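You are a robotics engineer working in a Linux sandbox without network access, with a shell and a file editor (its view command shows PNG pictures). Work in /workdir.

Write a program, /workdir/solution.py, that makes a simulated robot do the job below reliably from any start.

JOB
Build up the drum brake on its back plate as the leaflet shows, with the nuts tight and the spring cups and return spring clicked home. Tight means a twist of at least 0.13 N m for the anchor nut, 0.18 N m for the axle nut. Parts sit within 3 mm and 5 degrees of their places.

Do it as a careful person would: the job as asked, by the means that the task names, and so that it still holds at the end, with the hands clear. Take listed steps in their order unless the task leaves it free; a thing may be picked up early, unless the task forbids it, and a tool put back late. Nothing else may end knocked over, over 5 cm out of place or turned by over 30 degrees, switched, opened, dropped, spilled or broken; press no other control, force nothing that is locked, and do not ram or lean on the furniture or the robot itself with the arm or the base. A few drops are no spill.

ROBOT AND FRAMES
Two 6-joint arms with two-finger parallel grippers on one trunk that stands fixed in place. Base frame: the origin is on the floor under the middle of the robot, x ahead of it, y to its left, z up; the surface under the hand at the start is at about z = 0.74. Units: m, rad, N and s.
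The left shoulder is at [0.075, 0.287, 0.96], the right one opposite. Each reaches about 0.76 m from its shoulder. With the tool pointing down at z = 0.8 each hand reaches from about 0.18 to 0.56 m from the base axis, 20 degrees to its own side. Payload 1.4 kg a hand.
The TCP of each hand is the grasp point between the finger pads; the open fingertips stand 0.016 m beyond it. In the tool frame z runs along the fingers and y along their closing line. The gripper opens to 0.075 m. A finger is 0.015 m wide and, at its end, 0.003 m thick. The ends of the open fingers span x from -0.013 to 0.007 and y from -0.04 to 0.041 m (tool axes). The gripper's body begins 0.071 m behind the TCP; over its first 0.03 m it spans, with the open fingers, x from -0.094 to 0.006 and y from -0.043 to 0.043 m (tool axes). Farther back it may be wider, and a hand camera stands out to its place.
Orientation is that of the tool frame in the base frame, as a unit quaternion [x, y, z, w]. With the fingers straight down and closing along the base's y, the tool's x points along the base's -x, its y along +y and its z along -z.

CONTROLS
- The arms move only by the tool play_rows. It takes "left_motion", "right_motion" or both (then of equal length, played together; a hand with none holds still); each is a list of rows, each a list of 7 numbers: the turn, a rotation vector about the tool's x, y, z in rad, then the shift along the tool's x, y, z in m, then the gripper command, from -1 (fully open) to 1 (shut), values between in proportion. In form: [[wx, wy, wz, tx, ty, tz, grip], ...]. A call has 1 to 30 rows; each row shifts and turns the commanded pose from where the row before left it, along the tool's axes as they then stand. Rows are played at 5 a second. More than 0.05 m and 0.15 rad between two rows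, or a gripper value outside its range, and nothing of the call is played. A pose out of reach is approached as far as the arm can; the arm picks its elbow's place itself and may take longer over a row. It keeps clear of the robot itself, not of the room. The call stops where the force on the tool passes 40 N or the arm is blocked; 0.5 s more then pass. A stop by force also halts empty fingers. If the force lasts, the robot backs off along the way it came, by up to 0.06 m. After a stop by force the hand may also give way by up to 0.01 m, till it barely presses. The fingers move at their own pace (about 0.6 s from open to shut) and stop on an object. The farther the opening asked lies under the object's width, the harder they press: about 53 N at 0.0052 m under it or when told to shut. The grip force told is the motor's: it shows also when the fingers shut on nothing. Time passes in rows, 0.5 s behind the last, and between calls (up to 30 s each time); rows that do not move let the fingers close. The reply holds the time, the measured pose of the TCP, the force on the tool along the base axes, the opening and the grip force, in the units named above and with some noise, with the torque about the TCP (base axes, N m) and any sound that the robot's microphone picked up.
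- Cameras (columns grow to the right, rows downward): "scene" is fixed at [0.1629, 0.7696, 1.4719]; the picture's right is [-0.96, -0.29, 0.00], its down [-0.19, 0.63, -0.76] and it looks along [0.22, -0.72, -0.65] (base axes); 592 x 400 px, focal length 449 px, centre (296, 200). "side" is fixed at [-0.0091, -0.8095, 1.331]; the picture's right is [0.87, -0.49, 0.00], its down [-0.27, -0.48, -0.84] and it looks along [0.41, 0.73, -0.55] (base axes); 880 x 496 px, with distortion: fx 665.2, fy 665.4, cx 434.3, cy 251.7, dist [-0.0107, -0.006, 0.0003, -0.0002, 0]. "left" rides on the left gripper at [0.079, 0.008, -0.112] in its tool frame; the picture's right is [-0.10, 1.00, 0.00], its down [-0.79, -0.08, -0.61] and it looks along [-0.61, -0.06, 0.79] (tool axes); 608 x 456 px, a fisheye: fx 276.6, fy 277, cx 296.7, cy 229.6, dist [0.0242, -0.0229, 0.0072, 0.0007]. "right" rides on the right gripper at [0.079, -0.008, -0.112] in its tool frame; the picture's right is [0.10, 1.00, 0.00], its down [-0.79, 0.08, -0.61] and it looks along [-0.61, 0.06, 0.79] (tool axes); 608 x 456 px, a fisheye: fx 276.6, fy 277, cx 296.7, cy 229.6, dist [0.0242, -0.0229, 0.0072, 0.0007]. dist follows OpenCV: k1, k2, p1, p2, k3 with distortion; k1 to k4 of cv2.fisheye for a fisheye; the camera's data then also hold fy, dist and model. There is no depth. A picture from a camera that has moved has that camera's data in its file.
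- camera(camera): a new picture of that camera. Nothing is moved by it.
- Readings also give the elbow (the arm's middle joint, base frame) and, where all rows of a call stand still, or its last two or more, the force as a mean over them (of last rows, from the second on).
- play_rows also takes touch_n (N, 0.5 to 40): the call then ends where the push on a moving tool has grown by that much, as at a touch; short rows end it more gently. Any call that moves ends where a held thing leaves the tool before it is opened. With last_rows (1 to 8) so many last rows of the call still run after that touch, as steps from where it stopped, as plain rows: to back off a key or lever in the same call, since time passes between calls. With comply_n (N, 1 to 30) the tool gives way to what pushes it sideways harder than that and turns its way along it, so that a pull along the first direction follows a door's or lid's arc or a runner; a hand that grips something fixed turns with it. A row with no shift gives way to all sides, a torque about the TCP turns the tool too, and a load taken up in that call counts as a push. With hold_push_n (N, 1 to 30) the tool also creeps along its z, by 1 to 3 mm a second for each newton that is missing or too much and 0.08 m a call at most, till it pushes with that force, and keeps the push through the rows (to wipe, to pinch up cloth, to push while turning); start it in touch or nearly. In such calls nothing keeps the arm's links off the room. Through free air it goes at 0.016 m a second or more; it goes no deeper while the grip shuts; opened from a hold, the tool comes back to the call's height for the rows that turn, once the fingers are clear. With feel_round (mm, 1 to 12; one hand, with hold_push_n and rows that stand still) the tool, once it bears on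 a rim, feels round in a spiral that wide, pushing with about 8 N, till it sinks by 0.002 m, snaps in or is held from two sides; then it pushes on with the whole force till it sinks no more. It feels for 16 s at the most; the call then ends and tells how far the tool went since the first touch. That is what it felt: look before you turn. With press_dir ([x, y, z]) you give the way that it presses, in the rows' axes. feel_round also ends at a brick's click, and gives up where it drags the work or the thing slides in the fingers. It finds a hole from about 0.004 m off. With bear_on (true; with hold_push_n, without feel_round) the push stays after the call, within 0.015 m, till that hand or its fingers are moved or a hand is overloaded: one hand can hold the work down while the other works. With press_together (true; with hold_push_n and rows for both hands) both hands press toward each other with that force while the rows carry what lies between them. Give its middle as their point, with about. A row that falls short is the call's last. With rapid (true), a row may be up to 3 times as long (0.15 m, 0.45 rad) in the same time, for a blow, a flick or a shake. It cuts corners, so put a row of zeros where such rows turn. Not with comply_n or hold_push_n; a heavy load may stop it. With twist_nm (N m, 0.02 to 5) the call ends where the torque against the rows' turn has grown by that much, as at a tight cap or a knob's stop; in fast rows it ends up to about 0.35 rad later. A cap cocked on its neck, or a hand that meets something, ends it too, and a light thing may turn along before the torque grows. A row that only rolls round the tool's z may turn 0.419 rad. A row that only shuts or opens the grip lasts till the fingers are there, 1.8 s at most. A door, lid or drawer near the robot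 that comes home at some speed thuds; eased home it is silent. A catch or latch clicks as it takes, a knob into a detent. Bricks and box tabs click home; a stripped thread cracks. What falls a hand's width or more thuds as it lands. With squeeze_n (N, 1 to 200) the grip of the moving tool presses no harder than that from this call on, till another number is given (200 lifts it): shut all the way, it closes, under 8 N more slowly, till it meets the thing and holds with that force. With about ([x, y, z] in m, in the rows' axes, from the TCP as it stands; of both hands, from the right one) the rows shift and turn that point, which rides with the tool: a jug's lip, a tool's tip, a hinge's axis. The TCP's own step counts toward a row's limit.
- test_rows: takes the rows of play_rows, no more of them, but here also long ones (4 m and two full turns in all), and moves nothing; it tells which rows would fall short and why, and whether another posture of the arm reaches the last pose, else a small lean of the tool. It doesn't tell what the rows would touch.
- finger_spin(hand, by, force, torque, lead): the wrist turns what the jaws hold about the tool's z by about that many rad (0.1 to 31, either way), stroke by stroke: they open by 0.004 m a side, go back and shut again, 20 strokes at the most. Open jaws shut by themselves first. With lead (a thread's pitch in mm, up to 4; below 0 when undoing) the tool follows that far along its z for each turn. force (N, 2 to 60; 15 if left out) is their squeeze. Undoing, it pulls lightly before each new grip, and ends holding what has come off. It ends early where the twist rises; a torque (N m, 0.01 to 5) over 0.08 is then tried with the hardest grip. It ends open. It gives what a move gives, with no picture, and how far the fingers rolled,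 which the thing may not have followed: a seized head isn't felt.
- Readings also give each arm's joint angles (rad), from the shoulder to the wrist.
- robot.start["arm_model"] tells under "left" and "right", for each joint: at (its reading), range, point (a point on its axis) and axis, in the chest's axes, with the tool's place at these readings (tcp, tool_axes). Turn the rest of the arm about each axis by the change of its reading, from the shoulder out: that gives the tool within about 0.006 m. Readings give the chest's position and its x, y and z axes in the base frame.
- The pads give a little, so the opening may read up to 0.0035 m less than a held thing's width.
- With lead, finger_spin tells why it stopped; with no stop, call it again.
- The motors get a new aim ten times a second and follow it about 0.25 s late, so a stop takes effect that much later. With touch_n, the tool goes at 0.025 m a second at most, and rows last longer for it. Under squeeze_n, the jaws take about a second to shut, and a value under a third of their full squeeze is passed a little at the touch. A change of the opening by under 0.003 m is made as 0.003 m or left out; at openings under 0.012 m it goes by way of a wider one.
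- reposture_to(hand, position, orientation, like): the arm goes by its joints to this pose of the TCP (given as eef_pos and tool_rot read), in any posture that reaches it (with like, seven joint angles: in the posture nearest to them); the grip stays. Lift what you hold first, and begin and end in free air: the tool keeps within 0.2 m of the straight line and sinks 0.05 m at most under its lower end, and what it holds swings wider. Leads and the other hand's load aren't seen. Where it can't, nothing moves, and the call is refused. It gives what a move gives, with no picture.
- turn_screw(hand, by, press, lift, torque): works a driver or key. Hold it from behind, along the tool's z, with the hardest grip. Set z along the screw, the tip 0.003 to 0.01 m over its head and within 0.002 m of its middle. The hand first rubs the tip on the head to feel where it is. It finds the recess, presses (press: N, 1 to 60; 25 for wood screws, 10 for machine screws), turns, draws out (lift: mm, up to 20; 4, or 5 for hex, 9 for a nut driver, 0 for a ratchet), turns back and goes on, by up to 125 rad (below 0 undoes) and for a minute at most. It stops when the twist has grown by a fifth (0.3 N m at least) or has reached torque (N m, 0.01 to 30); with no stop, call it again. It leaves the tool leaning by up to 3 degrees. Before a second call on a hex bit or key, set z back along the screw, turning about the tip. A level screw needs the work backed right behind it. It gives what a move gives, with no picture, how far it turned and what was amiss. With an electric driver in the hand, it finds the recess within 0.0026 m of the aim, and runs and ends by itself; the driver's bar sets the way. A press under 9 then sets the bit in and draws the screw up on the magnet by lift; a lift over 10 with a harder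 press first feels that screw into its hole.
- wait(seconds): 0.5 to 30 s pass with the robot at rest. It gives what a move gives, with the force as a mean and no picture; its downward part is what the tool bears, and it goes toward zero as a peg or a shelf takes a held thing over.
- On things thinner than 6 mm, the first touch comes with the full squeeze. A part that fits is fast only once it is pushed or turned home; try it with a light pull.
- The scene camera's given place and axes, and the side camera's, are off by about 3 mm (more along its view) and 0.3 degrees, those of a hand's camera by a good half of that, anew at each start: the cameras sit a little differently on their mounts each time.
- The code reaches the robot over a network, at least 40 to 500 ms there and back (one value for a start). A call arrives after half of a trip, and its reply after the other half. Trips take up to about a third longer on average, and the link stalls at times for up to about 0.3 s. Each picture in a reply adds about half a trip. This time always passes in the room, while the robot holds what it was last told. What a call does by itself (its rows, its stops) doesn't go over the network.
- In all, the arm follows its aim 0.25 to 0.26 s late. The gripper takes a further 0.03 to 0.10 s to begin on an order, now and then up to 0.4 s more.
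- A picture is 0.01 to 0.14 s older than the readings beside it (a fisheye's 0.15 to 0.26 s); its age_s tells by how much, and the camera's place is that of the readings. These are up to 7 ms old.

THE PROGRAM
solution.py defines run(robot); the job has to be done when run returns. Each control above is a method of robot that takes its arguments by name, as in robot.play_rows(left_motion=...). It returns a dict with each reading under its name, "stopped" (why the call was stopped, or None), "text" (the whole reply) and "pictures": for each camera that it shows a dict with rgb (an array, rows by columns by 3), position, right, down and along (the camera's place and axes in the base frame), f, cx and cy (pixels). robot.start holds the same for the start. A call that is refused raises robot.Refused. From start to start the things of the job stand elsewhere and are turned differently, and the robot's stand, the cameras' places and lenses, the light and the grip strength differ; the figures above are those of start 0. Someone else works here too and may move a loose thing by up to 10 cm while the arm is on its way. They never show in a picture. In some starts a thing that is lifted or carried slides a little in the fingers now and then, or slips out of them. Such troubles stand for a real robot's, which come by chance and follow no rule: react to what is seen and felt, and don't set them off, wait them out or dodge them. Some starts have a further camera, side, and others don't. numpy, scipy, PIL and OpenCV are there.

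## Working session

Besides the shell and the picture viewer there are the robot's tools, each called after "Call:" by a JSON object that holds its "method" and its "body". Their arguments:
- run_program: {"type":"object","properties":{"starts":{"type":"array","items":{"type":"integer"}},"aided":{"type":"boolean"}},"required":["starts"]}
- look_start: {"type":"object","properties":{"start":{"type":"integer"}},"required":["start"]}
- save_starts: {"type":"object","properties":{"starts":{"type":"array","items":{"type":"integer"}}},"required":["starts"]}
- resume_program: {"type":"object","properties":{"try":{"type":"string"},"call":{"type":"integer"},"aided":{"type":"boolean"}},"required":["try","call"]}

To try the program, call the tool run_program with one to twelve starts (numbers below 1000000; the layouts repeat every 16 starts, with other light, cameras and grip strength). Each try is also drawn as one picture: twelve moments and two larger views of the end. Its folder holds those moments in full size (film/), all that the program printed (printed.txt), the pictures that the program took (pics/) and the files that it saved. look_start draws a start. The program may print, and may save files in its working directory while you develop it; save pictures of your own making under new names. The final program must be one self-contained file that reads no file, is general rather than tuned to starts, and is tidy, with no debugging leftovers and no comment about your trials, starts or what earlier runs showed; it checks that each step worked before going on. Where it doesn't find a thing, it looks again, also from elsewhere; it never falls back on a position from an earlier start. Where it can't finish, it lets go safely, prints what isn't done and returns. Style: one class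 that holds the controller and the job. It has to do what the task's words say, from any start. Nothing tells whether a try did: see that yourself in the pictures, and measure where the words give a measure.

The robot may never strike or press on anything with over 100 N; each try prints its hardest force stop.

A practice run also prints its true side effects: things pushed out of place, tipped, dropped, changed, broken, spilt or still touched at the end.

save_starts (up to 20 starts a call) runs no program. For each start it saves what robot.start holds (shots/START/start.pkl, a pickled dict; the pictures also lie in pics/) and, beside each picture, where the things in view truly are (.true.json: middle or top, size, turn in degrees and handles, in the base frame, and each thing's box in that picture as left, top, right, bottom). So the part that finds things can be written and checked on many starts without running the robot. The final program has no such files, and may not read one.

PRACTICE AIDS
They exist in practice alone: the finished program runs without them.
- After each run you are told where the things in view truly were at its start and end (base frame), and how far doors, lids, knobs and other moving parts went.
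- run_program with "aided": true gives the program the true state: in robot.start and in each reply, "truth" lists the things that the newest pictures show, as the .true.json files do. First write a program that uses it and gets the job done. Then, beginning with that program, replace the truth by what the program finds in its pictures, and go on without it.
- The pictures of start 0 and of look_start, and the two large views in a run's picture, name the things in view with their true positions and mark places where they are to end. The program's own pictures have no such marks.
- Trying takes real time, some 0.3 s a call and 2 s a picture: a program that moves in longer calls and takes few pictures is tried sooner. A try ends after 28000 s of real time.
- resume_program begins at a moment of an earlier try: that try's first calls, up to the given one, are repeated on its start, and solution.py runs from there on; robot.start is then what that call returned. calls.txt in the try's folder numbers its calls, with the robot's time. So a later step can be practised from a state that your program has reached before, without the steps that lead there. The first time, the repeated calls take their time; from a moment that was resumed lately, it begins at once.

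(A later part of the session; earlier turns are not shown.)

Call:
{"method": "run_program", "body": {"starts": [114,115,116,117,119,120,122,123,124,125,126,127]}}

```text
start 114: the program ran to its end; ended at 2826 s after 834 calls; force stops 1, the hardest at 40 N; side effects: none; picture: runs/027_start114/film.png
truly, at the start (base frame, m): anchor bush middle [0.443, 0.123, 0.75], turned 165.0 degrees; left trailer brakeshoe middle [0.514, 0.313, 0.769], turned -90.0 degrees; cam roller middle [0.562, 0.219, 0.759], turned 7.0 degrees; blue steady spring middle [0.48, 0.175, 0.759], turned -90.0 degrees; anchor bush middle [0.558, -0.161, 0.749], turned 2.0 degrees; right trailer brakeshoe middle [0.509, -0.364, 0.769], turned -89.0 degrees; cam roller middle [0.295, -0.127, 0.747], turned 82.0 degrees; blue steady spring middle [0.471, -0.227, 0.759], turned -89.0 degrees; flanged cam bush middle [0.503, 0.403, 0.75], turned -118.0 degrees; brake camshaft middle [0.363, 0.096, 0.749], turned 91.0 degrees; anchor link middle [0.372, 0.193, 0.762], turned -90.0 degrees; alloy hub middle [0.298, -0.358, 0.778], turned -142.0 degrees; black axle washer middle [0.336, -0.245, 0.762], turned -89.0 degrees; spring cup middle [0.297, 0.237, 0.756], turned 133.0 degrees; anchor nut middle [0.424, 0.435, 0.745], turned 58.0 degrees; spring cup middle [0.384, -0.224, 0.756], turned 151.0 degrees
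truly, at the end (base frame, m): anchor bush middle [0.375, 0.0, 0.8], turned 38.0 degrees; left trailer brakeshoe middle [0.455, 0.037, 0.807], turned -90.0 degrees; cam roller middle [0.406, -0.405, 0.759], turned -157.0 degrees; blue steady spring middle [0.48, 0.175, 0.759], turned -90.0 degrees; anchor bush middle [0.375, -0.048, 0.8], turned 81.0 degrees; right trailer brakeshoe middle [0.454, -0.086, 0.807], turned -91.0 degrees; cam roller middle [0.537, -0.001, 0.816], turned 43.0 degrees; blue steady spring middle [0.471, -0.227, 0.759], turned -89.0 degrees; flanged cam bush middle [0.537, -0.025, 0.788], turned -96.0 degrees; brake camshaft middle [0.537, -0.026, 0.8], turned 73.0 degrees; anchor link middle [0.372, 0.193, 0.762], turned -90.0 degrees; alloy hub middle [0.298, -0.358, 0.778], turned -142.0 degrees; black axle washer middle [0.336, -0.245, 0.762], turned -89.0 degrees; spring cup middle [0.297, 0.237, 0.756], turned 133.0 degrees; anchor nut middle [0.424, 0.435, 0.745], turned 58.0 degrees; spring cup middle [0.384, -0.224, 0.756], turned 151.0 degrees
Not done: roller, roller, link, anchor nut, anchor nut, steady spring, steady spring, cup, cup, return spring, hub, washer, axle nut

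start 115: the program ran to its end; ended at 3251 s after 1096 calls; force stops 1, the hardest at 40 N; side effects: none; picture: runs/027_start115/film.png
truly, at the start (base frame, m): anchor bush middle [0.266, 0.177, 0.75], turned -144.0 degrees; left trailer brakeshoe middle [0.529, 0.269, 0.77], turned -40.0 degrees; cam roller middle [0.401, 0.21, 0.759], turned -104.0 degrees; blue steady spring middle [0.48, 0.125, 0.759], turned -90.0 degrees; anchor bush middle [0.517, -0.248, 0.762], turned -102.0 degrees; right trailer brakeshoe middle [0.503, -0.415, 0.769], turned -92.0 degrees; cam roller middle [0.586, -0.332, 0.759], turned -105.0 degrees; blue steady spring middle [0.474, -0.276, 0.759], turned -92.0 degrees; flanged cam bush middle [0.28, 0.07, 0.75], turned -28.0 degrees; brake camshaft middle [0.384, 0.354, 0.765], turned 26.0 degrees; anchor link middle [0.372, 0.143, 0.762], turned -90.0 degrees; alloy hub middle [0.334, -0.41, 0.778], turned -92.0 degrees; black axle washer middle [0.338, -0.286, 0.762], turned -92.0 degrees; spring cup middle [0.577, 0.119, 0.756], turned -174.0 degrees; anchor nut middle [0.429, 0.07, 0.748], turned -179.0 degrees; spring cup middle [0.294, -0.144, 0.744], turned 41.0 degrees
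truly, at the end (base frame, m): anchor bush middle [0.375, -0.052, 0.8], turned 143.0 degrees; left trailer brakeshoe middle [0.455, -0.014, 0.807], turned -90.0 degrees; cam roller middle [0.536, -0.097, 0.816], turned -74.0 degrees; blue steady spring middle [0.454, 0.014, 0.816], turned -121.0 degrees; anchor bush middle [0.375, -0.099, 0.8], turned -67.0 degrees; right trailer brakeshoe middle [0.453, -0.136, 0.807], turned -90.0 degrees; cam roller middle [0.538, -0.053, 0.816], turned -14.0 degrees; blue steady spring middle [0.452, -0.164, 0.816], turned -78.0 degrees; flanged cam bush middle [0.537, -0.075, 0.788], turned 16.0 degrees; brake camshaft middle [0.537, -0.074, 0.8], turned -91.0 degrees; anchor link middle [0.375, -0.075, 0.812], turned -91.0 degrees; alloy hub middle [0.455, -0.075, 0.842], turned -54.0 degrees; black axle washer middle [0.455, -0.076, 0.87], turned 26.0 degrees; spring cup middle [0.455, 0.013, 0.828], turned 157.0 degrees; anchor nut middle [0.375, -0.099, 0.819], turned 135.0 degrees; spring cup middle [0.455, -0.163, 0.828], turned -19.0 degrees
The brake is built up.

start 116: the program ran to its end; ended at 828 s after 309 calls; force stops 0; side effects: none; picture: runs/027_start116/film.png
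truly, at the start (base frame, m): anchor bush middle [0.415, 0.129, 0.75], turned -57.0 degrees; left trailer brakeshoe middle [0.664, 0.263, 0.769], turned -90.0 degrees; cam roller middle [0.675, 0.132, 0.759], turned -53.0 degrees; blue steady spring middle [0.63, 0.125, 0.759], turned -90.0 degrees; anchor bush middle [0.45, -0.264, 0.762], turned -2.0 degrees; right trailer brakeshoe middle [0.665, -0.413, 0.769], turned -90.0 degrees; cam roller middle [0.56, -0.274, 0.759], turned 68.0 degrees; blue steady spring middle [0.63, -0.275, 0.759], turned -90.0 degrees; flanged cam bush middle [0.537, 0.369, 0.75], turned -179.0 degrees; brake camshaft middle [0.424, 0.211, 0.765], turned 180.0 degrees; anchor link middle [0.522, 0.143, 0.762], turned -90.0 degrees; alloy hub middle [0.462, -0.431, 0.778], turned -136.0 degrees; black axle washer middle [0.495, -0.29, 0.762], turned -90.0 degrees; spring cup middle [0.726, 0.154, 0.756], turned 157.0 degrees; anchor nut middle [0.415, 0.252, 0.745], turned -91.0 degrees; spring cup middle [0.449, -0.16, 0.744], turned -22.0 degrees
truly, at the end (base frame, m): anchor bush middle [0.525, -0.099, 0.8], turned -87.0 degrees; left trailer brakeshoe middle [0.664, 0.263, 0.769], turned -90.0 degrees; cam roller middle [0.675, 0.132, 0.759], turned -53.0 degrees; blue steady spring middle [0.63, 0.125, 0.759], turned -90.0 degrees; anchor bush middle [0.525, -0.051, 0.8], turned 27.0 degrees; right trailer brakeshoe middle [0.665, -0.413, 0.769], turned -90.0 degrees; cam roller middle [0.56, -0.274, 0.759], turned 68.0 degrees; blue steady spring middle [0.63, -0.275, 0.759], turned -90.0 degrees; flanged cam bush middle [0.687, -0.075, 0.788], turned 169.0 degrees; brake camshaft middle [0.424, 0.211, 0.765], turned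 180.0 degrees; anchor link middle [0.522, 0.143, 0.762], turned -90.0 degrees; alloy hub middle [0.462, -0.431, 0.778], turned -136.0 degrees; black axle washer middle [0.495, -0.29, 0.762], turned -90.0 degrees; spring cup middle [0.726, 0.154, 0.756], turned 157.0 degrees; anchor nut middle [0.415, 0.252, 0.745], turned -91.0 degrees; spring cup middle [0.449, -0.16, 0.744], turned -22.0 degrees
Not done: cam bush, left shoe, right shoe, camshaft, roller, roller, link, anchor nut, anchor nut, steady spring, steady spring, cup, cup, return spring, hub, washer, axle nut

start 117: the program ran to its end; ended at 69 s after 38 calls; force stops 0; side effects: none; picture: runs/027_start117/film.png
truly, at the start (base frame, m): anchor bush middle [0.587, 0.166, 0.762], turned -86.0 degrees; left trailer brakeshoe middle [0.564, 0.263, 0.769], turned -90.0 degrees; cam roller middle [0.593, 0.128, 0.759], turned -55.0 degrees; blue steady spring middle [0.53, 0.125, 0.759], turned -90.0 degrees; anchor bush middle [0.419, -0.217, 0.749], turned 2.0 degrees; right trailer brakeshoe middle [0.56, -0.412, 0.769], turned -88.0 degrees; cam roller middle [0.69, -0.326, 0.747], turned -80.0 degrees; blue steady spring middle [0.521, -0.275, 0.759], turned -88.0 degrees; flanged cam bush middle [0.501, 0.361, 0.75], turned 171.0 degrees; brake camshaft middle [0.496, 0.069, 0.765], turned 53.0 degrees; anchor link middle [0.422, 0.143, 0.762], turned -90.0 degrees; alloy hub middle [0.391, -0.419, 0.778], turned -88.0 degrees; black axle washer middle [0.387, -0.294, 0.762], turned -88.0 degrees; spring cup middle [0.349, 0.044, 0.744], turned -157.0 degrees; anchor nut middle [0.346, -0.022, 0.745], turned 30.0 degrees; spring cup middle [0.436, -0.273, 0.756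], turned -175.0 degrees
truly, at the end (base frame, m): anchor bush middle [0.587, 0.166, 0.762], turned -86.0 degrees; left trailer brakeshoe middle [0.564, 0.263, 0.769], turned -90.0 degrees; cam roller middle [0.593, 0.128, 0.759], turned -55.0 degrees; blue steady spring middle [0.53, 0.125, 0.759], turned -90.0 degrees; anchor bush middle [0.419, -0.217, 0.749], turned 2.0 degrees; right trailer brakeshoe middle [0.56, -0.412, 0.769], turned -88.0 degrees; cam roller middle [0.69, -0.326, 0.747], turned -80.0 degrees; blue steady spring middle [0.521, -0.275, 0.759], turned -88.0 degrees; flanged cam bush middle [0.501, 0.361, 0.75], turned 171.0 degrees; brake camshaft middle [0.496, 0.069, 0.765], turned 53.0 degrees; anchor link middle [0.422, 0.143, 0.762], turned -90.0 degrees; alloy hub middle [0.391, -0.419, 0.778], turned -88.0 degrees; black axle washer middle [0.387, -0.294, 0.762], turned -88.0 degrees; spring cup middle [0.349, 0.044, 0.744], turned -157.0 degrees; anchor nut middle [0.346, -0.022, 0.745], turned 30.0 degrees; spring cup middle [0.436, -0.273, 0.756], turned -175.0 degrees
0, dtype=dtype, casting=casting)
           ~~~~~~~~~~~~~~~^^^^^^^^^^^^^^^^^^^^^^^^^^^^^^^^^^^^^^^
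ValueError: need at least one array to concatenate

start 119: the program ran to its end; ended at 1452 s after 470 calls; force stops 0; side effects: none; picture: runs/027_start119/film.png
truly, at the start (base frame, m): anchor bush middle [0.605, 0.342, 0.75], turned -107.0 degrees; left trailer brakeshoe middle [0.586, 0.227, 0.77], turned 91.0 degrees; cam roller middle [0.625, 0.127, 0.759], turned -171.0 degrees; blue steady spring middle [0.53, 0.125, 0.759], turned -90.0 degrees; anchor bush middle [0.617, -0.25, 0.762], turned -178.0 degrees; right trailer brakeshoe middle [0.565, -0.413, 0.769], turned -90.0 degrees; cam roller middle [0.329, -0.27, 0.752], turned 127.0 degrees; blue steady spring middle [0.53, -0.275, 0.759], turned -90.0 degrees; flanged cam bush middle [0.413, 0.248, 0.762], turned -19.0 degrees; brake camshaft middle [0.343, -0.045, 0.765], turned -75.0 degrees; anchor link middle [0.422, 0.143, 0.762], turned -90.0 degrees; alloy hub middle [0.395, -0.415, 0.778], turned -90.0 degrees; black axle washer middle [0.395, -0.29, 0.762], turned -90.0 degrees; spring cup middle [0.324, 0.208, 0.744], turned 158.0 degrees; anchor nut middle [0.497, 0.4, 0.745], turned 180.0 degrees; spring cup middle [0.4, -0.223, 0.744], turned 82.0 degrees
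truly, at the end (base frame, m): anchor bush middle [0.425, -0.099, 0.8], turned 142.0 degrees; left trailer brakeshoe middle [0.504, -0.014, 0.807], turned -89.0 degrees; cam roller middle [0.625, 0.127, 0.759], turned -171.0 degrees; blue steady spring middle [0.53, 0.125, 0.759], turned -90.0 degrees; anchor bush middle [0.425, -0.051, 0.8], turned -142.0 degrees; right trailer brakeshoe middle [0.504, -0.135, 0.807], turned -89.0 degrees; cam roller middle [0.329, -0.27, 0.752], turned 126.0 degrees; blue steady spring middle [0.53, -0.275, 0.759], turned -90.0 degrees; flanged cam bush middle [0.587, -0.075, 0.788], turned -20.0 degrees; brake camshaft middle [0.42, -0.356, 0.766], turned -126.0 degrees; anchor link middle [0.422, 0.143, 0.762], turned -90.0 degrees; alloy hub middle [0.395, -0.415, 0.778], turned -90.0 degrees; black axle washer middle [0.39, -0.291, 0.762], turned -90.0 degrees; spring cup middle [0.324, 0.208, 0.744], turned 158.0 degrees; anchor nut middle [0.497, 0.4, 0.745], turned 180.0 degrees; spring cup middle [0.4, -0.223, 0.744], turned 82.0 degrees
Not done: camshaft, roller, roller, link, anchor nut, anchor nut, steady spring, steady spring, cup, cup, return spring, hub, washer, axle nut

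start 120: the program ran to its end; ended at 4200 s after 1363 calls; force stops 1, the hardest at 40 N; side effects: none; picture: runs/027_start120/film.png
truly, at the start (base frame, m): anchor bush middle [0.594, 0.188, 0.762], turned 91.0 degrees; left trailer brakeshoe middle [0.564, 0.263, 0.769], turned -90.0 degrees; cam roller middle [0.439, 0.341, 0.747], turned -39.0 degrees; blue steady spring middle [0.53, 0.125, 0.759], turned -90.0 degrees; anchor bush middle [0.372, -0.21, 0.749], turned -2.0 degrees; right trailer brakeshoe middle [0.542, -0.412, 0.769], turned -91.0 degrees; cam roller middle [0.521, -0.215, 0.75], turned 178.0 degrees; blue steady spring middle [0.51, -0.274, 0.759], turned -91.0 degrees; flanged cam bush middle [0.404, 0.259, 0.762], turned -80.0 degrees; brake camshaft middle [0.58, 0.12, 0.777], turned 174.0 degrees; anchor link middle [0.422, 0.143, 0.762], turned -90.0 degrees; alloy hub middle [0.373, -0.412, 0.778], turned -91.0 degrees; black axle washer middle [0.375, -0.287, 0.762], turned -91.0 degrees; spring cup middle [0.347, -0.065, 0.744], turned 16.0 degrees; anchor nut middle [0.578, 0.38, 0.745], turned -89.0 degrees; spring cup middle [0.397, -0.335, 0.756], turned 54.0 degrees
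truly, at the end (base frame, m): anchor bush middle [0.424, -0.051, 0.8], turned 68.0 degrees; left trailer brakeshoe middle [0.503, -0.014, 0.807], turned -90.0 degrees; cam roller middle [0.586, -0.052, 0.816], turned -42.0 degrees; blue steady spring middle [0.504, -0.164, 0.816], turned -120.0 degrees; anchor bush middle [0.425, -0.099, 0.8], turned 83.0 degrees; right trailer brakeshoe middle [0.504, -0.136, 0.807], turned -90.0 degrees; cam roller middle [0.586, -0.096, 0.816], turned -65.0 degrees; blue steady spring middle [0.503, 0.012, 0.816], turned -45.0 degrees; flanged cam bush middle [0.587, -0.074, 0.788], turned -158.0 degrees; brake camshaft middle [0.587, -0.074, 0.8], turned -90.0 degrees; anchor link middle [0.425, -0.075, 0.812], turned -91.0 degrees; alloy hub middle [0.505, -0.075, 0.842], turned -46.0 degrees; black axle washer middle [0.504, -0.075, 0.87], turned -121.0 degrees; spring cup middle [0.505, 0.013, 0.828], turned 46.0 degrees; anchor nut middle [0.425, -0.099, 0.819], turned 114.0 degrees; spring cup middle [0.505, -0.163, 0.828], turned 56.0 degrees
The brake is built up.

start 122: the program ran to its end; ended at 1391 s after 446 calls; force stops 0; side effects: none; picture: runs/027_start122/film.png
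truly, at the start (base frame, m): anchor bush middle [0.406, -0.029, 0.75], turned 171.0 degrees; left trailer brakeshoe middle [0.601, 0.261, 0.769], turned -90.0 degrees; cam roller middle [0.626, 0.345, 0.747], turned -113.0 degrees; blue steady spring middle [0.565, 0.123, 0.759], turned -90.0 degrees; anchor bush middle [0.603, -0.327, 0.762], turned 99.0 degrees; right trailer brakeshoe middle [0.611, -0.407, 0.769], turned -89.0 degrees; cam roller middle [0.516, -0.268, 0.759], turned 39.0 degrees; blue steady spring middle [0.575, -0.269, 0.759], turned -89.0 degrees; flanged cam bush middle [0.436, 0.273, 0.762], turned -127.0 degrees; brake camshaft middle [0.674, 0.116, 0.777], turned -167.0 degrees; anchor link middle [0.457, 0.142, 0.762], turned -90.0 degrees; alloy hub middle [0.442, -0.41, 0.778], turned -89.0 degrees; black axle washer middle [0.441, -0.285, 0.762], turned -89.0 degrees; spring cup middle [0.444, 0.382, 0.744], turned 74.0 degrees; anchor nut middle [0.372, -0.018, 0.745], turned -6.0 degrees; spring cup middle [0.381, -0.093, 0.744], turned 112.0 degrees
truly, at the end (base frame, m): anchor bush middle [0.475, -0.051, 0.8], turned -173.0 degrees; left trailer brakeshoe middle [0.554, -0.014, 0.807], turned -89.0 degrees; cam roller middle [0.626, 0.345, 0.747], turned -113.0 degrees; blue steady spring middle [0.565, 0.123, 0.759], turned -90.0 degrees; anchor bush middle [0.474, -0.099, 0.8], turned 127.0 degrees; right trailer brakeshoe middle [0.554, -0.135, 0.807], turned -89.0 degrees; cam roller middle [0.516, -0.268, 0.759], turned 39.0 degrees; blue steady spring middle [0.575, -0.269, 0.759], turned -89.0 degrees; flanged cam bush middle [0.637, -0.075, 0.788], turned -82.0 degrees; brake camshaft middle [0.422, -0.258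, 0.762], turned -70.0 degrees; anchor link middle [0.457, 0.142, 0.762], turned -90.0 degrees; alloy hub middle [0.442, -0.41, 0.778], turned -89.0 degrees; black axle washer middle [0.448, -0.296, 0.759], turned -83.0 degrees; spring cup middle [0.444, 0.382, 0.744], turned 74.0 degrees; anchor nut middle [0.372, -0.018, 0.745], turned -6.0 degrees; spring cup middle [0.381, -0.093, 0.744], turned 112.0 degrees
Not done: camshaft, roller, roller, link, anchor nut, anchor nut, steady spring, steady spring, cup, cup, return spring, hub, washer, axle nut

start 123: the program ran to its end; ended at 3960 s after 1307 calls; force stops 3, the hardest at 40 N; side effects: none; picture: runs/027_start123/film.png
truly, at the start (base frame, m): anchor bush middle [0.355, 0.203, 0.75], turned 155.0 degrees; left trailer brakeshoe middle [0.556, 0.433, 0.769], turned -88.0 degrees; cam roller middle [0.591, 0.228, 0.747], turned -49.0 degrees; blue steady spring middle [0.526, 0.294, 0.759], turned -88.0 degrees; anchor bush middle [0.466, -0.157, 0.762], turned 143.0 degrees; right trailer brakeshoe middle [0.554, -0.263, 0.769], turned -92.0 degrees; cam roller middle [0.379, -0.086, 0.759], turned 44.0 degrees; blue steady spring middle [0.525, -0.124, 0.759], turned -92.0 degrees; flanged cam bush middle [0.398, 0.533, 0.75], turned -16.0 degrees; brake camshaft middle [0.558, 0.39, 0.777], turned -88.0 degrees; anchor link middle [0.418, 0.308, 0.762], turned -88.0 degrees; alloy hub middle [0.348, -0.243, 0.778], turned 175.0 degrees; black axle washer middle [0.389, -0.134, 0.762], turned -92.0 degrees; spring cup middle [0.354, 0.134, 0.744], turned 85.0 degrees; anchor nut middle [0.388, 0.391, 0.757], turned 48.0 degrees; spring cup middle [0.428, -0.3, 0.756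], turned -46.0 degrees
truly, at the end (base frame, m): anchor bush middle [0.425, 0.051, 0.8], turned 130.0 degrees; left trailer brakeshoe middle [0.504, 0.137, 0.807], turned -90.0 degrees; cam roller middle [0.587, 0.053, 0.816], turned -109.0 degrees; blue steady spring middle [0.505, 0.161, 0.816], turned 146.0 degrees; anchor bush middle [0.424, 0.099, 0.8], turned 172.0 degrees; right trailer brakeshoe middle [0.505, 0.014, 0.807], turned -90.0 degrees; cam roller middle [0.587, 0.098, 0.816], turned 13.0 degrees; blue steady spring middle [0.504, -0.013, 0.816], turned -48.0 degrees; flanged cam bush middle [0.586, 0.075, 0.788], turned -82.0 degrees; brake camshaft middle [0.587, 0.075, 0.8], turned -89.0 degrees; anchor link middle [0.425, 0.075, 0.812], turned 89.0 degrees; alloy hub middle [0.505, 0.075, 0.842], turned -156.0 degrees; black axle washer middle [0.504, 0.075, 0.87], turned -33.0 degrees; spring cup middle [0.505, 0.163, 0.828], turned 85.0 degrees; anchor nut middle [0.425, 0.099, 0.819], turned -32.0 degrees; spring cup middle [0.504, -0.013, 0.828], turned -17.0 degrees
The brake is built up.

start 124: the program ran to its end; ended at 3476 s after 1142 calls; force stops 0; side effects: none; picture: runs/027_start124/film.png
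truly, at the start (base frame, m): anchor bush middle [0.612, 0.184, 0.762], turned 90.0 degrees; left trailer brakeshoe middle [0.514, 0.263, 0.769], turned -90.0 degrees; cam roller middle [0.581, 0.073, 0.75], turned 179.0 degrees; blue steady spring middle [0.48, 0.125, 0.759], turned -90.0 degrees; anchor bush middle [0.558, -0.34, 0.762], turned 120.0 degrees; right trailer brakeshoe middle [0.506, -0.418, 0.769], turned -90.0 degrees; cam roller middle [0.572, -0.247, 0.759], turned 12.0 degrees; blue steady spring middle [0.473, -0.28, 0.759], turned -90.0 degrees; flanged cam bush middle [0.348, 0.362, 0.756], turned 6.0 degrees; brake camshaft middle [0.515, 0.22, 0.777], turned -90.0 degrees; anchor link middle [0.372, 0.143, 0.762], turned -90.0 degrees; alloy hub middle [0.34, -0.437, 0.778], turned -78.0 degrees; black axle washer middle [0.337, -0.294, 0.762], turned -90.0 degrees; spring cup middle [0.265, 0.258, 0.744], turned 31.0 degrees; anchor nut middle [0.496, 0.056, 0.745], turned 39.0 degrees; spring cup middle [0.518, -0.336, 0.756], turned 117.0 degrees
truly, at the end (base frame, m): anchor bush middle [0.374, -0.099, 0.8], turned 54.0 degrees; left trailer brakeshoe middle [0.454, -0.013, 0.807], turned -89.0 degrees; cam roller middle [0.536, -0.095, 0.816], turned 26.0 degrees; blue steady spring middle [0.454, 0.015, 0.816], turned -106.0 degrees; anchor bush middle [0.375, -0.051, 0.8], turned 172.0 degrees; right trailer brakeshoe middle [0.455, -0.135, 0.807], turned -89.0 degrees; cam roller middle [0.537, -0.051, 0.816], turned 103.0 degrees; blue steady spring middle [0.456, -0.163, 0.816], turned -90.0 degrees; flanged cam bush middle [0.537, -0.074, 0.788], turned -35.0 degrees; brake camshaft middle [0.537, -0.074, 0.8], turned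 -88.0 degrees; anchor link middle [0.375, -0.074, 0.812], turned -91.0 degrees; alloy hub middle [0.455, -0.075, 0.842], turned -18.0 degrees; black axle washer middle [0.455, -0.075, 0.87], turned -61.0 degrees; spring cup middle [0.455, 0.013, 0.828], turned 91.0 degrees; anchor nut middle [0.375, -0.051, 0.819], turned -102.0 degrees; spring cup middle [0.455, -0.163, 0.828], turned 146.0 degrees
The brake is built up.

start 125: the program ran to its end; ended at 1315 s after 477 calls; force stops 0; side effects: none; picture: runs/027_start125/film.png
truly, at the start (base frame, m): anchor bush middle [0.474, 0.373, 0.762], turned 146.0 degrees; left trailer brakeshoe middle [0.614, 0.313, 0.769], turned -90.0 degrees; cam roller middle [0.744, 0.299, 0.747], turned 73.0 degrees; blue steady spring middle [0.58, 0.175, 0.759], turned -90.0 degrees; anchor bush middle [0.369, -0.175, 0.75], turned 96.0 degrees; right trailer brakeshoe middle [0.615, -0.363, 0.769], turned -90.0 degrees; cam roller middle [0.664, -0.255, 0.759], turned 180.0 degrees; blue steady spring middle [0.58, -0.225, 0.759], turned -90.0 degrees; flanged cam bush middle [0.414, 0.085, 0.75], turned -1.0 degrees; brake camshaft middle [0.482, 0.282, 0.777], turned -116.0 degrees; anchor link middle [0.472, 0.193, 0.762], turned -90.0 degrees; alloy hub middle [0.407, -0.385, 0.778], turned -53.0 degrees; black axle washer middle [0.445, -0.24, 0.762], turned -90.0 degrees; spring cup middle [0.619, 0.228, 0.756], turned -105.0 degrees; anchor nut middle [0.407, 0.447, 0.745], turned -132.0 degrees; spring cup middle [0.384, -0.023, 0.744], turned -14.0 degrees
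truly, at the end (base frame, m): anchor bush middle [0.475, -0.049, 0.8], turned 37.0 degrees; left trailer brakeshoe middle [0.555, 0.036, 0.807], turned -89.0 degrees; cam roller middle [0.744, 0.299, 0.747], turned 73.0 degrees; blue steady spring middle [0.58, 0.175, 0.759], turned -90.0 degrees; anchor bush middle [0.475, -0.001, 0.8], turned 110.0 degrees; right trailer brakeshoe middle [0.554, -0.085, 0.807], turned -89.0 degrees; cam roller middle [0.664, -0.255, 0.759], turned 180.0 degrees; blue steady spring middle [0.58, -0.225, 0.759], turned -90.0 degrees; flanged cam bush middle [0.637, -0.025, 0.788], turned 61.0 degrees; brake camshaft middle [0.43, 0.063, 0.749], turned 45.0 degrees; anchor link middle [0.472, 0.193, 0.762], turned -90.0 degrees; alloy hub middle [0.407, -0.385, 0.778], turned -52.0 degrees; black axle washer middle [0.445, -0.24, 0.762], turned -90.0 degrees; spring cup middle [0.619, 0.228, 0.756], turned -105.0 degrees; anchor nut middle [0.407, 0.447, 0.745], turned -132.0 degrees; spring cup middle [0.384, -0.023, 0.744], turned -14.0 degrees
Not done: camshaft, roller, roller, link, anchor nut, anchor nut, steady spring, steady spring, cup, cup, return spring, hub, washer, axle nut

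start 126: the program ran to its end; ended at 4431 s after 1411 calls; force stops 1, the hardest at 40 N; side effects: none; picture: runs/027_start126/film.png
truly, at the start (base frame, m): anchor bush middle [0.489, 0.346, 0.749], turned -180.0 degrees; left trailer brakeshoe middle [0.614, 0.263, 0.769], turned -90.0 degrees; cam roller middle [0.662, 0.17, 0.759], turned 86.0 degrees; blue steady spring middle [0.58, 0.125, 0.759], turned -90.0 degrees; anchor bush middle [0.41, -0.256, 0.762], turned -145.0 degrees; right trailer brakeshoe middle [0.595, -0.426, 0.769], turned -90.0 degrees; cam roller middle [0.484, -0.258, 0.759], turned 108.0 degrees; blue steady spring middle [0.56, -0.288, 0.759], turned -90.0 degrees; flanged cam bush middle [0.611, 0.368, 0.75], turned 161.0 degrees; brake camshaft middle [0.478, 0.387, 0.765], turned 117.0 degrees; anchor link middle [0.472, 0.143, 0.762], turned -90.0 degrees; alloy hub middle [0.425, -0.429, 0.778], turned -90.0 degrees; black axle washer middle [0.425, -0.304, 0.762], turned -90.0 degrees; spring cup middle [0.403, 0.193, 0.756], turned 156.0 degrees; anchor nut middle [0.751, 0.287, 0.745], turned 18.0 degrees; spring cup middle [0.394, -0.151, 0.744], turned -121.0 degrees
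truly, at the end (base frame, m): anchor bush middle [0.475, -0.098, 0.8], turned -22.0 degrees; left trailer brakeshoe middle [0.555, -0.014, 0.807], turned -90.0 degrees; cam roller middle [0.637, -0.097, 0.816], turned 103.0 degrees; blue steady spring middle [0.556, 0.012, 0.816], turned -103.0 degrees; anchor bush middle [0.474, -0.051, 0.8], turned -99.0 degrees; right trailer brakeshoe middle [0.554, -0.135, 0.807], turned -90.0 degrees; blue steady spring middle [0.554, -0.16, 0.816], turned -88.0 degrees; flanged cam bush middle [0.637, -0.074, 0.788], turned 52.0 degrees; brake camshaft middle [0.637, -0.074, 0.8], turned 92.0 degrees; anchor link middle [0.475, -0.075, 0.812], turned -89.0 degrees; alloy hub middle [0.555, -0.075, 0.842], turned -44.0 degrees; black axle washer middle [0.555, -0.075, 0.87], turned -135.0 degrees; spring cup middle [0.555, -0.163, 0.828], turned 128.0 degrees; anchor nut middle [0.475, -0.099, 0.819], turned 95.0 degrees; spring cup middle [0.555, 0.013, 0.828], turned -89.0 degrees; anchor nut middle [0.475, -0.051, 0.819], turned -70.0 degrees
The brake is built up.

start 127: the program ran to its end; ended at 3727 s after 1225 calls; force stops 0; side effects: none; picture: runs/027_start127/film.png
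truly, at the start (base frame, m): anchor bush middle [0.266, 0.094, 0.75], turned -78.0 degrees; left trailer brakeshoe middle [0.514, 0.363, 0.769], turned -90.0 degrees; cam roller middle [0.616, 0.28, 0.759], turned 93.0 degrees; blue steady spring middle [0.48, 0.225, 0.759], turned -90.0 degrees; anchor bush middle [0.393, -0.184, 0.762], turned -13.0 degrees; right trailer brakeshoe middle [0.514, -0.313, 0.769], turned -90.0 degrees; cam roller middle [0.414, -0.138, 0.759], turned 120.0 degrees; blue steady spring middle [0.48, -0.175, 0.759], turned -90.0 degrees; flanged cam bush middle [0.371, 0.308, 0.762], turned -91.0 degrees; brake camshaft middle [0.412, 0.463, 0.765], turned 130.0 degrees; anchor link middle [0.372, 0.243, 0.762], turned -90.0 degrees; alloy hub middle [0.345, -0.315, 0.778], turned -90.0 degrees; black axle washer middle [0.345, -0.19, 0.762], turned -90.0 degrees; spring cup middle [0.323, 0.499, 0.744], turned 3.0 degrees; anchor nut middle [0.53, 0.21, 0.757], turned -11.0 degrees; spring cup middle [0.506, -0.121, 0.744], turned 6.0 degrees
truly, at the end (base frame, m): anchor bush middle [0.374, 0.001, 0.8], turned -81.0 degrees; left trailer brakeshoe middle [0.454, 0.086, 0.807], turned -89.0 degrees; cam roller middle [0.536, 0.003, 0.816], turned 18.0 degrees; blue steady spring middle [0.455, 0.112, 0.816], turned -105.0 degrees; anchor bush middle [0.375, 0.048, 0.8], turned 22.0 degrees; right trailer brakeshoe middle [0.454, -0.036, 0.807], turned -90.0 degrees; cam roller middle [0.537, 0.049, 0.816], turned 46.0 degrees; blue steady spring middle [0.452, -0.063, 0.816], turned -78.0 degrees; flanged cam bush middle [0.536, 0.025, 0.788], turned -138.0 degrees; brake camshaft middle [0.536, 0.025, 0.8], turned 89.0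 degrees; anchor link middle [0.374, 0.025, 0.812], turned -91.0 degrees; alloy hub middle [0.455, 0.025, 0.842], turned -44.0 degrees; black axle washer middle [0.454, 0.026, 0.87], turned -39.0 degrees; spring cup middle [0.455, -0.063, 0.828], turned -87.0 degrees; anchor nut middle [0.375, 0.001, 0.819], turned -100.0 degrees; spring cup middle [0.455, 0.113, 0.828], turned -22.0 degrees
The brake is built up.
```

```bash
cd /workdir; tail -30 runs/027_start117/log.txt | cut -c1-200; cat tools/sec.sh; for n in 114 116 119 122 125; do echo == $n; grep RESULT runs/027_start$n/log.txt | tail -3; done
```

```text
35 59 80 route right 5 3
36 65 83 settle right [0.05 0.49 -1.32 0.50 0.40 0.22] [1.79 -0.36 1.71]
37 65 85 sight right 0.0338 509 [5.29 0.33 -5.06] [1.08 1.54 -0.42]
37 65 85 route right 5 3
38 69 86 Traceback (most recent call last):
  File "solution.py", line 2787, in run
    try: experiment(job)
         ~~~~~~~~~~^^^^^
  File "solution.py", line 2814, in experiment
    s.work_through()
    ~~~~~~~~~~~~~~^^
  File "solution.py", line 2734, in work_through
    stage()
    ~~~~~^^
  File "solution.py", line 2711, in build
    views = self.get_bearings()
  File "solution.py", line 1220, in get_bearings
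    self.calibrate_arms(self.sightings, True)
    ~~~~~~~~~~~~~~~~~~~^^^^^^^^^^^^^^^^^^^^^^
  File "solution.py", line 996, in calibrate_arms
    misfit = misfits(scaled)
  File "solution.py", line 993, in misfits
    return np.vstack(rows).ravel()
           ~~~~~~~~~^^^^^^
    return _nx.concatenate(arrs, 0, dtype=dtype, casting=casting)
           ~~~~~~~~~~~~~~~^^^^^^^^^^^^^^^^^^^^^^^^^^^^^^^^^^^^^^^
ValueError: need at least one array to concatenate

38 69 86 end 69 11.7
sec () 
{ 
    sed -n "/===== $2 /,/RESULT $2 /p" runs/${R:-021}_start$1/log.txt | grep -v -E " (settle|sight|route|large|CHECKPOINT|board|calibrated) " | cut -d' ' -f1,4- | cut -c1-${W:-190}
}
== 114
246 794 1023 RESULT 4 right shoe True 123
347 1156 1408 RESULT 5 camshaft True 362
833 2823 3442 RESULT 6 roller False 1651
== 116
90 250 555 RESULT 0 anchor bush True 128
123 342 633 RESULT 1 anchor bush True 91.7
308 823 1168 RESULT 2 cam bush False 481
== 119
243 753 981 RESULT 3 left shoe True 220
276 853 1094 RESULT 4 right shoe True 99.8
469 1445 1855 RESULT 5 camshaft False 592
== 122
205 599 918 RESULT 3 left shoe True 112
242 709 1038 RESULT 4 right shoe True 110
445 1383 1907 RESULT 5 camshaft False 673
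== 125
218 609 900 RESULT 3 left shoe True 113
256 713 1017 RESULT 4 right shoe True 104
476 1308 1784 RESULT 5 camshaft False 596
```

```bash
cd /workdir; cat src/80_handle.py
```

```text
    # ------------------------------------------------------------------ taking and leaving parts

    def line(self, hand, pose, step=4 * MM):
        """Rows of true joint angles along a straight way from where the tool is to a pose."""
        start = self.tool_pose(hand)
        turn = self.twist(self.inverse(start) @ pose)[3:]
        count = int(max(np.linalg.norm((pose - start)[:3, 3]) / step, np.linalg.norm(turn) / 0.06)) + 1
        shares = np.linspace(0, 1, count + 1)[1:, None]
        return self.solve(hand, self.frames(start[:3, 3] + shares * (pose - start)[:3, 3],
                                            start[:3, :3] @ Rotation.from_rotvec(shares * turn).as_matrix()))

    def rise(self, hand, height):
        """Lifts the hand straight up, at first slowly."""
        rows = self.spaced(hand, self.raised(hand, self.tool_pose(hand), height), 0.08)
        self.glide((hand, np.vstack([rows[:4], rows[4::3], rows[-1:]])))

    def shut(self, hand, width, squeeze=200):
        """Closes the fingers gently on something of that width; tells whether they hold it."""
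        if hand.opening > width + 8 * MM:
            self.set_opening(hand, width + 4 * MM)
        self.set_opening(hand, 0, squeeze_n=squeeze)
        self.note("shut", hand.name, width / MM, hand.width / MM, self.reply[hand.name + "_finger_force"])  #dev
        return -4 * MM < hand.width - width < 2 * MM

    def resight(self, part, view):
        """Corrects a loose part's pose by a picture from just above; tells whether it still lies there."""
        fit = self.home_in(part, view, 0.01, 1.3 * MM, 0.005, self.obstacles(part))
        self.note("resight", part.kind, fit.score, (fit.pose - part.pose)[:3, 3] / MM)  #dev
        self.last_fit = fit  #dev
        there = fit.score > 0.15 and np.linalg.norm(self.middle(fit) - self.middle(part)) < 0.012
        part.pose = fit.pose if there else part.pose
        return there

    def hover(self, pick):
        """Brings the open fingers over a pick."""
        self.spent.append(pick.pose)
        self.park(self.other(pick.hand))
        self.open_to(pick.hand, pick.opening)
        self.travel(pick.hand, self.lifted(pick.pose, 0.026, pick.back))

    def take(self, part, pick):
        """Looks at a part once more, grips it and lifts it; tells whether the hand has it."""
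        hand, part.seen = pick.hand, False
        again = any(np.linalg.norm((pose - pick.pose)[:3, 3]) < 0.015 for pose in self.spent)
        self.tag = "take " + part.kind  #dev
        self.hover(pick)
        view = self.look(hand)
        if not self.resight(part, view) and not again and self.clearest([view], part, 1):
            return False
        pose = part.pose @ self.inverse(pick.grip)
        self.settle(hand, pose, 2 * MM, self.led(hand, self.line(hand, pose)))
        if self.shut(hand, pick.width):
            self.loose = [other for other in self.loose if other is not part]
            hand.held, hand.hold, hand.grip = part, hand.width, pick.grip.copy()
            hand.grip[[0, 2], 3] = (self.inverse(self.tool_pose(hand)) @ part.pose)[[0, 2], 3]
            hand.grasp, hand.planned = hand.grip, pick.grip
        else:
            self.set_opening(hand, pick.opening)
        if pick.back:
            self.glide((hand, self.line(hand, self.lifted(pose, 0.026, pick.back))))
        self.rise(hand, 0.04)
        return self.holding(hand)

    def holding(self, hand):
        """Whether the hand still has its part; one that is gone is listed where it may have fallen."""
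        if hand.held and hand.width < hand.hold - 3.5 * MM:
            self.note("LOST", hand.held.kind, hand.width / MM)  #dev
            self.list_loose(self.grounded(self.body(hand.held.kind, self.tool_pose(hand) @ hand.grip)))
            hand.held = None
        return hand.held is not None

    def list_loose(self, part):
        part.seen, part.odds = False, {part.kind: 1.0}
        self.loose.append(part)

    def sight_held(self, hand, view):
        """Fits the held part's place in the fingers to a view; it may have slid or swung between the pads."""
        tool, others = view.pose @ self.inverse(hand.mount), self.obstacles()[:1]
        if hand.held.kind == "return spring":
            return self.sight_held_spring(hand, view, tool)
        pivot, fits = tool @ self.frame(PAD), []
        spread = np.array([2 * MM, 0.5 * MM, 2 * MM, 0.7 * DEG, 1.5 * DEG, 0.7 * DEG])
        for swing in (None, 0, -7, 7, -15, 15):
            body = self.body(hand.held.kind, pivot @ self.frame(turn=Y * (swing or 0) * DEG) @ self.frame(-PAD) @ hand.grasp)
            if swing is not None:
                self.snap(body, view, 0.008, tool[:3, [0, 2]].T * [[0.8], [1]])
            found = self.fit([body], [view], pivot, spread, (4, 3, 2, 1.2, 0.8), others)
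            fits.append((found.score - (0 if swing is None else 0.05 + 0.003 * abs(swing)), found, self.inverse(tool) @ body.pose))
        merit, found, start = max(fits, key=lambda entry: entry[0])
        self.note("held", hand.held.kind, np.array([f[0] for f in fits]), np.r_[found.state[:3] / MM, found.state[3:] / DEG])  #dev
        if merit > 0.15:
            hand.grasp, hand.grip = start, self.inverse(tool) @ found.move @ tool @ start

    def sight_held_spring(self, hand, view, tool):
        body = self.body(hand.held.kind, tool @ hand.grasp)
        pivot, spread = self.frame(self.carry(tool, PAD), body.pose[:3, :3]), (0.7 * MM, 2 * MM, 1.5 * MM, 0.025, 0.06, 0.02)
        match = self.align(self.close_up_of(view, body, 0.01, ()), body, spread, pivot, (6, 4, 3, 2, 1.5, 1.2))
        self.note("held spring", match, self.twist(self.inverse(tool @ hand.grasp) @ body.pose) * [1e3, 1e3, 1e3, 57, 57, 57])  #dev
        if match > 0.78:
            hand.grip = self.inverse(tool) @ body.pose

    def locate(self, hand, patience=1):
        """Takes a picture and makes the arm's model agree with the plate in it; follows the plate if it has turned on its stand."""
        view = self.look(hand)
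        held = [self.body(hand.held.kind, self.tool_pose(hand) @ hand.grip)] if hand.held else []
        sighting = self.sight_plate(view, 6, held) or self.sight_plate(view, 40, held, least=0.25)
        if sighting:
            self.repose(view)
            x, y, _, _, _, yaw = self.twist(self.inverse(self.plate.pose) @ view.pose @ self.inverse(sighting.camera))
            self.note("located", sighting.score, np.array([x / MM, y / MM, yaw / DEG]))  #dev
            if np.hypot(x, y) > 12 * MM and patience:
                self.take_reply(self.robot.wait(seconds=1))
                return self.locate(hand, patience - 1)
            if np.hypot(x, y) < 6 * MM and abs(yaw) > 3 * DEG:
                self.note("PLATE TURNED")  #dev
                move = self.plate.pose @ self.frame(turn=UP * yaw) @ self.inverse(self.plate.pose)
                for body in (self.plate, self.site, *self.mounted):
                    body.pose = move @ body.pose
            view.pose = self.plate.pose @ sighting.camera
            hand.local = hand.local + self.solve(hand, view.pose @ self.inverse(hand.mount)) - self.true_joints(hand)
        return view

    def let_go(self, hand):
        """Opens the fingers as wide as there is room for, and draws the hand up."""
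        joints, others = self.true_joints(hand)[None], self.obstacles()
        rooms = {}
        for spare in np.array([16, 12, 8, 5]) * MM:
            room, fingers = self.gaps(hand, joints + self.solve(hand, self.frame(UP * 2 * MM) @ self.tool_pose(hand)) - joints[0],
                                      hand.width + spare, others, limit=0.003, alone=True)
            rooms[spare] = room[0, fingers].min() + 0.1 * spare
        self.set_opening(hand, hand.width + max(rooms, key=rooms.get))
        hand.held = None
        self.rise(hand, 0.045)

    def set_down(self, hand, pose):
        """Stands the held part on what is under a pose and lists it as loose again."""
        kind = hand.held.kind
        place = Record(kind=kind, pose=pose, foot=self.shapes[kind].centre)
        self.tag = "set down " + kind  #dev
        self.travel(hand, self.over(hand, place, UP * 0.015))
        if self.holding(hand):
            self.sight_held(hand, self.look(hand))
            self.settle(hand, self.over(hand, place, UP * 5 * MM))
            self.work(hand, [self.pushing(hand, place, UP * z * MM, push=-UP * (z < 0)) for z in (4, 3, 2, 1, 0, -1, -1.5, -1.5, -1.5)])
            self.relax(hand)
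        if self.holding(hand):
            self.let_go(hand)
            part = self.body(kind, pose)
            self.list_loose(self.settled(part, self.resting(kind, pose[:3, :3])[0]))

    def put_aside(self, hand):
        """Sets down what the hand holds: where there is room, or else where it was taken."""
        part = hand.held
        pick = Record(hand=hand, pose=self.frame(turn=DOWN), grip=hand.grip, width=hand.width, strain=0)
        self.set_down(hand, next((seat for _, seat, _ in self.set_downs(part, [pick], self.site)), part.pose))

    # ------------------------------------------------------------------ fitting parts by feel

    def over(self, hand, place, shift, turn=(0, 0, 0)):
        """The tool's pose with the held part shifted from its place, and turned about its foot."""
        foot = self.carry(place.pose, place.foot)
        return self.frame(foot + shift, turn) @ self.frame(-foot) @ place.pose @ self.inverse(hand.grip)

    def offset(self, hand, place):
        """How far the held part's foot is from its place."""
        return self.carry(self.tool_pose(hand) @ hand.grip, place.foot) - self.carry(place.pose, place.foot)

    def pushing(self, hand, place, shift, turn=(0, 0, 0), push=(0, 0, 0)):
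        """The command at which the part, shifted and turned from its place, pushes with a force at its foot."""
        joints = self.aim_for(hand, self.solve(hand, self.over(hand, place, shift, turn)))
        return joints + self.strain_for(hand, joints, self.carry(hand.grip, place.foot), np.asarray(push, float))

    def work(self, hand, rows, dither=1.15, **options):
        """Plays commands in touch with the work, with a dither that keeps the joints from sticking."""
        return self.play((hand, self.shaken(np.array(rows), dither, dither)), **options)

    def relax(self, hand):
        """Takes the push off the hand, where it is."""
        self.play((hand, np.linspace(hand.command, hand.joints, 4)[1:]))

    def line_up(self, hand, place):
        """Brings the held part just over its place, by sight; tells whether it has got there."""
        stops = self.stops
        self.travel(hand, self.forward(hand, self.raised(hand, self.over(hand, place, UP * (place.levels[0] + 0.012)), 0.01)[-1]))
        for last in (False, True):
            if self.holding(hand) and self.stops < stops + 2:
                self.sight_held(hand, self.locate(hand))
                self.note("offset", (self.offset(hand, place) - UP * place.levels[0]) / MM)  #dev
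                if not last:
                    self.settle(hand, self.over(hand, place, UP * (place.levels[0] + 6 * MM)))
        return self.holding(hand) and self.stops < stops + 2

    def sweeps(self, hand, place, level):
        """The ways in which there is room and reach to sweep the leaning part onto its place, the best first."""
        if not place.lean:
            return []
        ahead = self.over(hand, place, UP * level)[:3, 0] * [-1, -1, 0] * np.sign(place.lean)
        ahead /= np.linalg.norm(ahead)
        ways = place.ways or [ahead, -ahead, np.cross(UP, ahead), np.cross(ahead, UP)]
        poses = [self.over(hand, place, UP * level - way * 4 * MM, np.cross(way, UP) * place.lean) for way in ways]
        strains = self.strain(hand, np.array(poses), hand.width, self.obstacles()) + 0.15 * np.arange(len(ways))
        return [ways[index] for index in np.argsort(strains)[:np.isfinite(strains).sum()]]

    def peck(self, hand, place, mouth):
        """Sets the part straight down on a pin's top or a hole's mouth, whose chamfer may lead it in."""
        self.settle(hand, self.over(hand, place, mouth + UP * 4 * MM), 1.6 * MM)
        self.work(hand, [self.pushing(hand, place, mouth + UP * z * MM) for z in range(3, -5, -1)]
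                  + [self.pushing(hand, place, mouth - UP * 4 * MM, push=-UP * force) for force in (1, 2, 3, 3, 3, 3, 3, 3)], 1.3)
        self.note("pecked", (self.offset(hand, place) - mouth) / MM)  #dev

    def thread(self, hand, place, mouth, way):
        """Leans the part, sweeps it along a way over a pin's top or a hole's mouth until it catches, and rights it."""
        turn, start = np.cross(way, UP) * place.lean, mouth - way * 4 * MM
        self.settle(hand, self.over(hand, place, start + UP * 5 * MM, turn), 3 * MM)
        self.work(hand, [self.pushing(hand, place, start + UP * z * MM, turn) for z in (4, 3, 2, 1, 0, -1, -2, -2)]
                  + [self.pushing(hand, place, start - UP * 2 * MM, turn, -UP * 3)] * 4, 1.3)
        self.note("touched", (self.offset(hand, place) - mouth) / MM, way)  #dev
        shares = np.minimum(np.linspace(0, 1.3, 14), 1)
        self.work(hand, [self.pushing(hand, place, start + (mouth - start) * share - UP * 3 * MM, turn, way * 3 * share - UP * 4)
                         for share in shares]
                  + [self.pushing(hand, place, mouth - UP * (3 + 3 * share) * MM, turn * (1 - share), way * (3 - 3 * share ** 3) - UP * 4)
                     for share in shares], 1.1)
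        self.note("swept", (self.offset(hand, place) - mouth) / MM)  #dev

    def lower(self, hand, place, height):
        """Lets the part down along its pin to a height over its place."""
        here = self.offset(hand, place)
        heights = np.r_[np.arange(here[2], height, -2.5 * MM)[1:], np.full(5, height)]
        self.work(hand, [self.pushing(hand, place, np.r_[here[:2], z], push=-UP * 2) for z in heights], 1.3)
        self.note("lowered", self.offset(hand, place) / MM, height / MM)  #dev

    def wiggle(self, hand, place, push):
        """Pushes the part to all four sides; gives the middle of where it went and how far apart that was."""
        here, ends = self.offset(hand, place), []
        ahead = self.tool_pose(hand)[:3, 1] * [1, 1, 0]
        for way in (np.cross(ahead, UP), np.cross(UP, ahead), ahead, -ahead):
            self.work(hand, [self.pushing(hand, place, here, push=way * 2.5 * share - UP * push) for share in (0.3, 0.7, 1, 1, 1, 1)], 1.0)
            ends.append(self.offset(hand, place))
        centre, apart = np.mean(ends, axis=0), max(np.linalg.norm((ends[0] - ends[1])[:2]), np.linalg.norm((ends[2] - ends[3])[:2]))
        self.work(hand, [self.pushing(hand, place, centre, push=-UP * push)] * 4)
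        self.note("wiggled", centre / MM, apart / MM, *(np.array(ends) - centre) / MM)  #dev
        return centre, apart

    def stir(self, hand, place, height, push=4):
        """Presses the part down while it is moved round and twisted a little, so that it drops into its seat."""
        here = np.r_[self.offset(hand, place)[:2], height]
        steps = np.arange(56)
        size = np.minimum(np.minimum(steps + 1, steps[::-1]) / 8, 1)
        self.work(hand, [self.pushing(hand, place, here, UP * 3.5 * DEG * share * np.sin(step * 0.27),
                                      np.array([np.cos(step * 0.65), np.sin(step * 0.65), 0]) * 2.5 * share - UP * push)
                         for step, share in zip(steps, size)], 1.0)
        self.note("stirred", self.offset(hand, place) / MM)  #dev

    def draw_up(self, hand, place, height):
        """Draws the part back up along its pin."""
        here = self.offset(hand, place)
        self.work(hand, [self.pushing(hand, place, np.r_[here[:2], z]) for z in np.r_[np.arange(here[2], height, 2.5 * MM), height]], 1.3)

    def caught(self, hand, place, level, floor):
        """Lets the part down from a level and feels whether a pin guides it; a clip is then pressed home."""
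        if place.kind in CLIPS:
            here = self.offset(hand, place)
            return self.snapped or here[2] < level - MM and np.linalg.norm(here[:2]) < 6 * MM and self.click_home(hand, place)
        probe = max(floor, level - 12 * MM)
        self.lower(hand, place, probe)
        here = self.offset(hand, place)
        highest = level - 4.5 * MM if place.kind == "roller" else np.inf
        if not self.holding(hand) or here[2] > min(max(probe + 3.5 * MM, (probe + level) / 2), highest) or np.linalg.norm(here[:2]) > 11 * MM:
            return False
        centre, apart = self.wiggle(hand, place, 1.5)
        place.pin = np.r_[centre[:2], floor]
        return apart < 8 * MM + place.play and np.linalg.norm(centre[:2]) < 9 * MM

    def centre(self, hand, place):
        """Holds a part that is loose on its pin in the middle of its play, just clear of its seat."""
        for _ in range(8):
            self.settle(hand, self.over(hand, place, place.pin + UP * MM), np.inf)
            self.note("centred", (self.offset(hand, place) - place.pin) / MM)  #dev
            if np.linalg.norm((self.offset(hand, place) - place.pin)[:2]) < 1.1 * MM:
                break

    def engage(self, hand, place, level, floor):
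        """Gets the part onto a pin or step that it meets at a level, and down to a floor; tells whether it is on."""
        ways, stops = self.sweeps(hand, place, level), self.stops
        for attempt, (ahead, aside, leaning) in enumerate(TRIES):
            across = self.tool_pose(hand)[:3, 1] * [1, 1, 0]
            slip = (np.cross(across, UP) * ahead + across * aside) * (level == place.levels[0])
            if leaning and ways:
                self.thread(hand, place, UP * level + slip * 4 * MM, ways[attempt % len(ways)])
            else:
                self.peck(hand, place, UP * level + slip * 2.2 * MM)
            if self.holding(hand) and self.caught(hand, place, level, floor):
                if floor < level - 12 * MM:
                    self.lower(hand, place, floor)
                return self.holding(hand)
            if self.holding(hand):
                self.draw_up(hand, place, level + 8 * MM)
            if not self.holding(hand) or self.stops > stops + 3:
                return False
            self.sight_held(hand, self.locate(hand))
        return False

    def put_on(self, hand, place):
        """Puts the held part onto its place, short of letting go; tells whether it is on."""
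        self.tag = "mount " + place.kind  #dev
        self.snapped = False
        self.sight_held(hand, self.look(hand))
        mounts = (self.best_mount(hand, grip, hand.width, place, self.obstacles()) for grip in (hand.grip, hand.grasp, hand.planned))
        _, seat, drop = next((mount for mount in mounts if mount[1] is not None), (0, None, 0))
        if seat is None:
            return False
        if seat[2, 2] < 0:
            flip = self.likenesses(place.kind)[len(self.likenesses(place.kind)) // 2]
            seat, hand.grip, hand.grasp = seat @ flip, hand.grip @ flip, hand.grasp @ flip
        place.pose = seat
        self.spent.append(seat @ self.inverse(hand.grip))
        floors = [level + 6 * MM for level in place.levels[1:]] + [drop]
        return self.line_up(hand, place) and all(self.engage(hand, place, *stage) for stage in zip(place.levels, floors))
```

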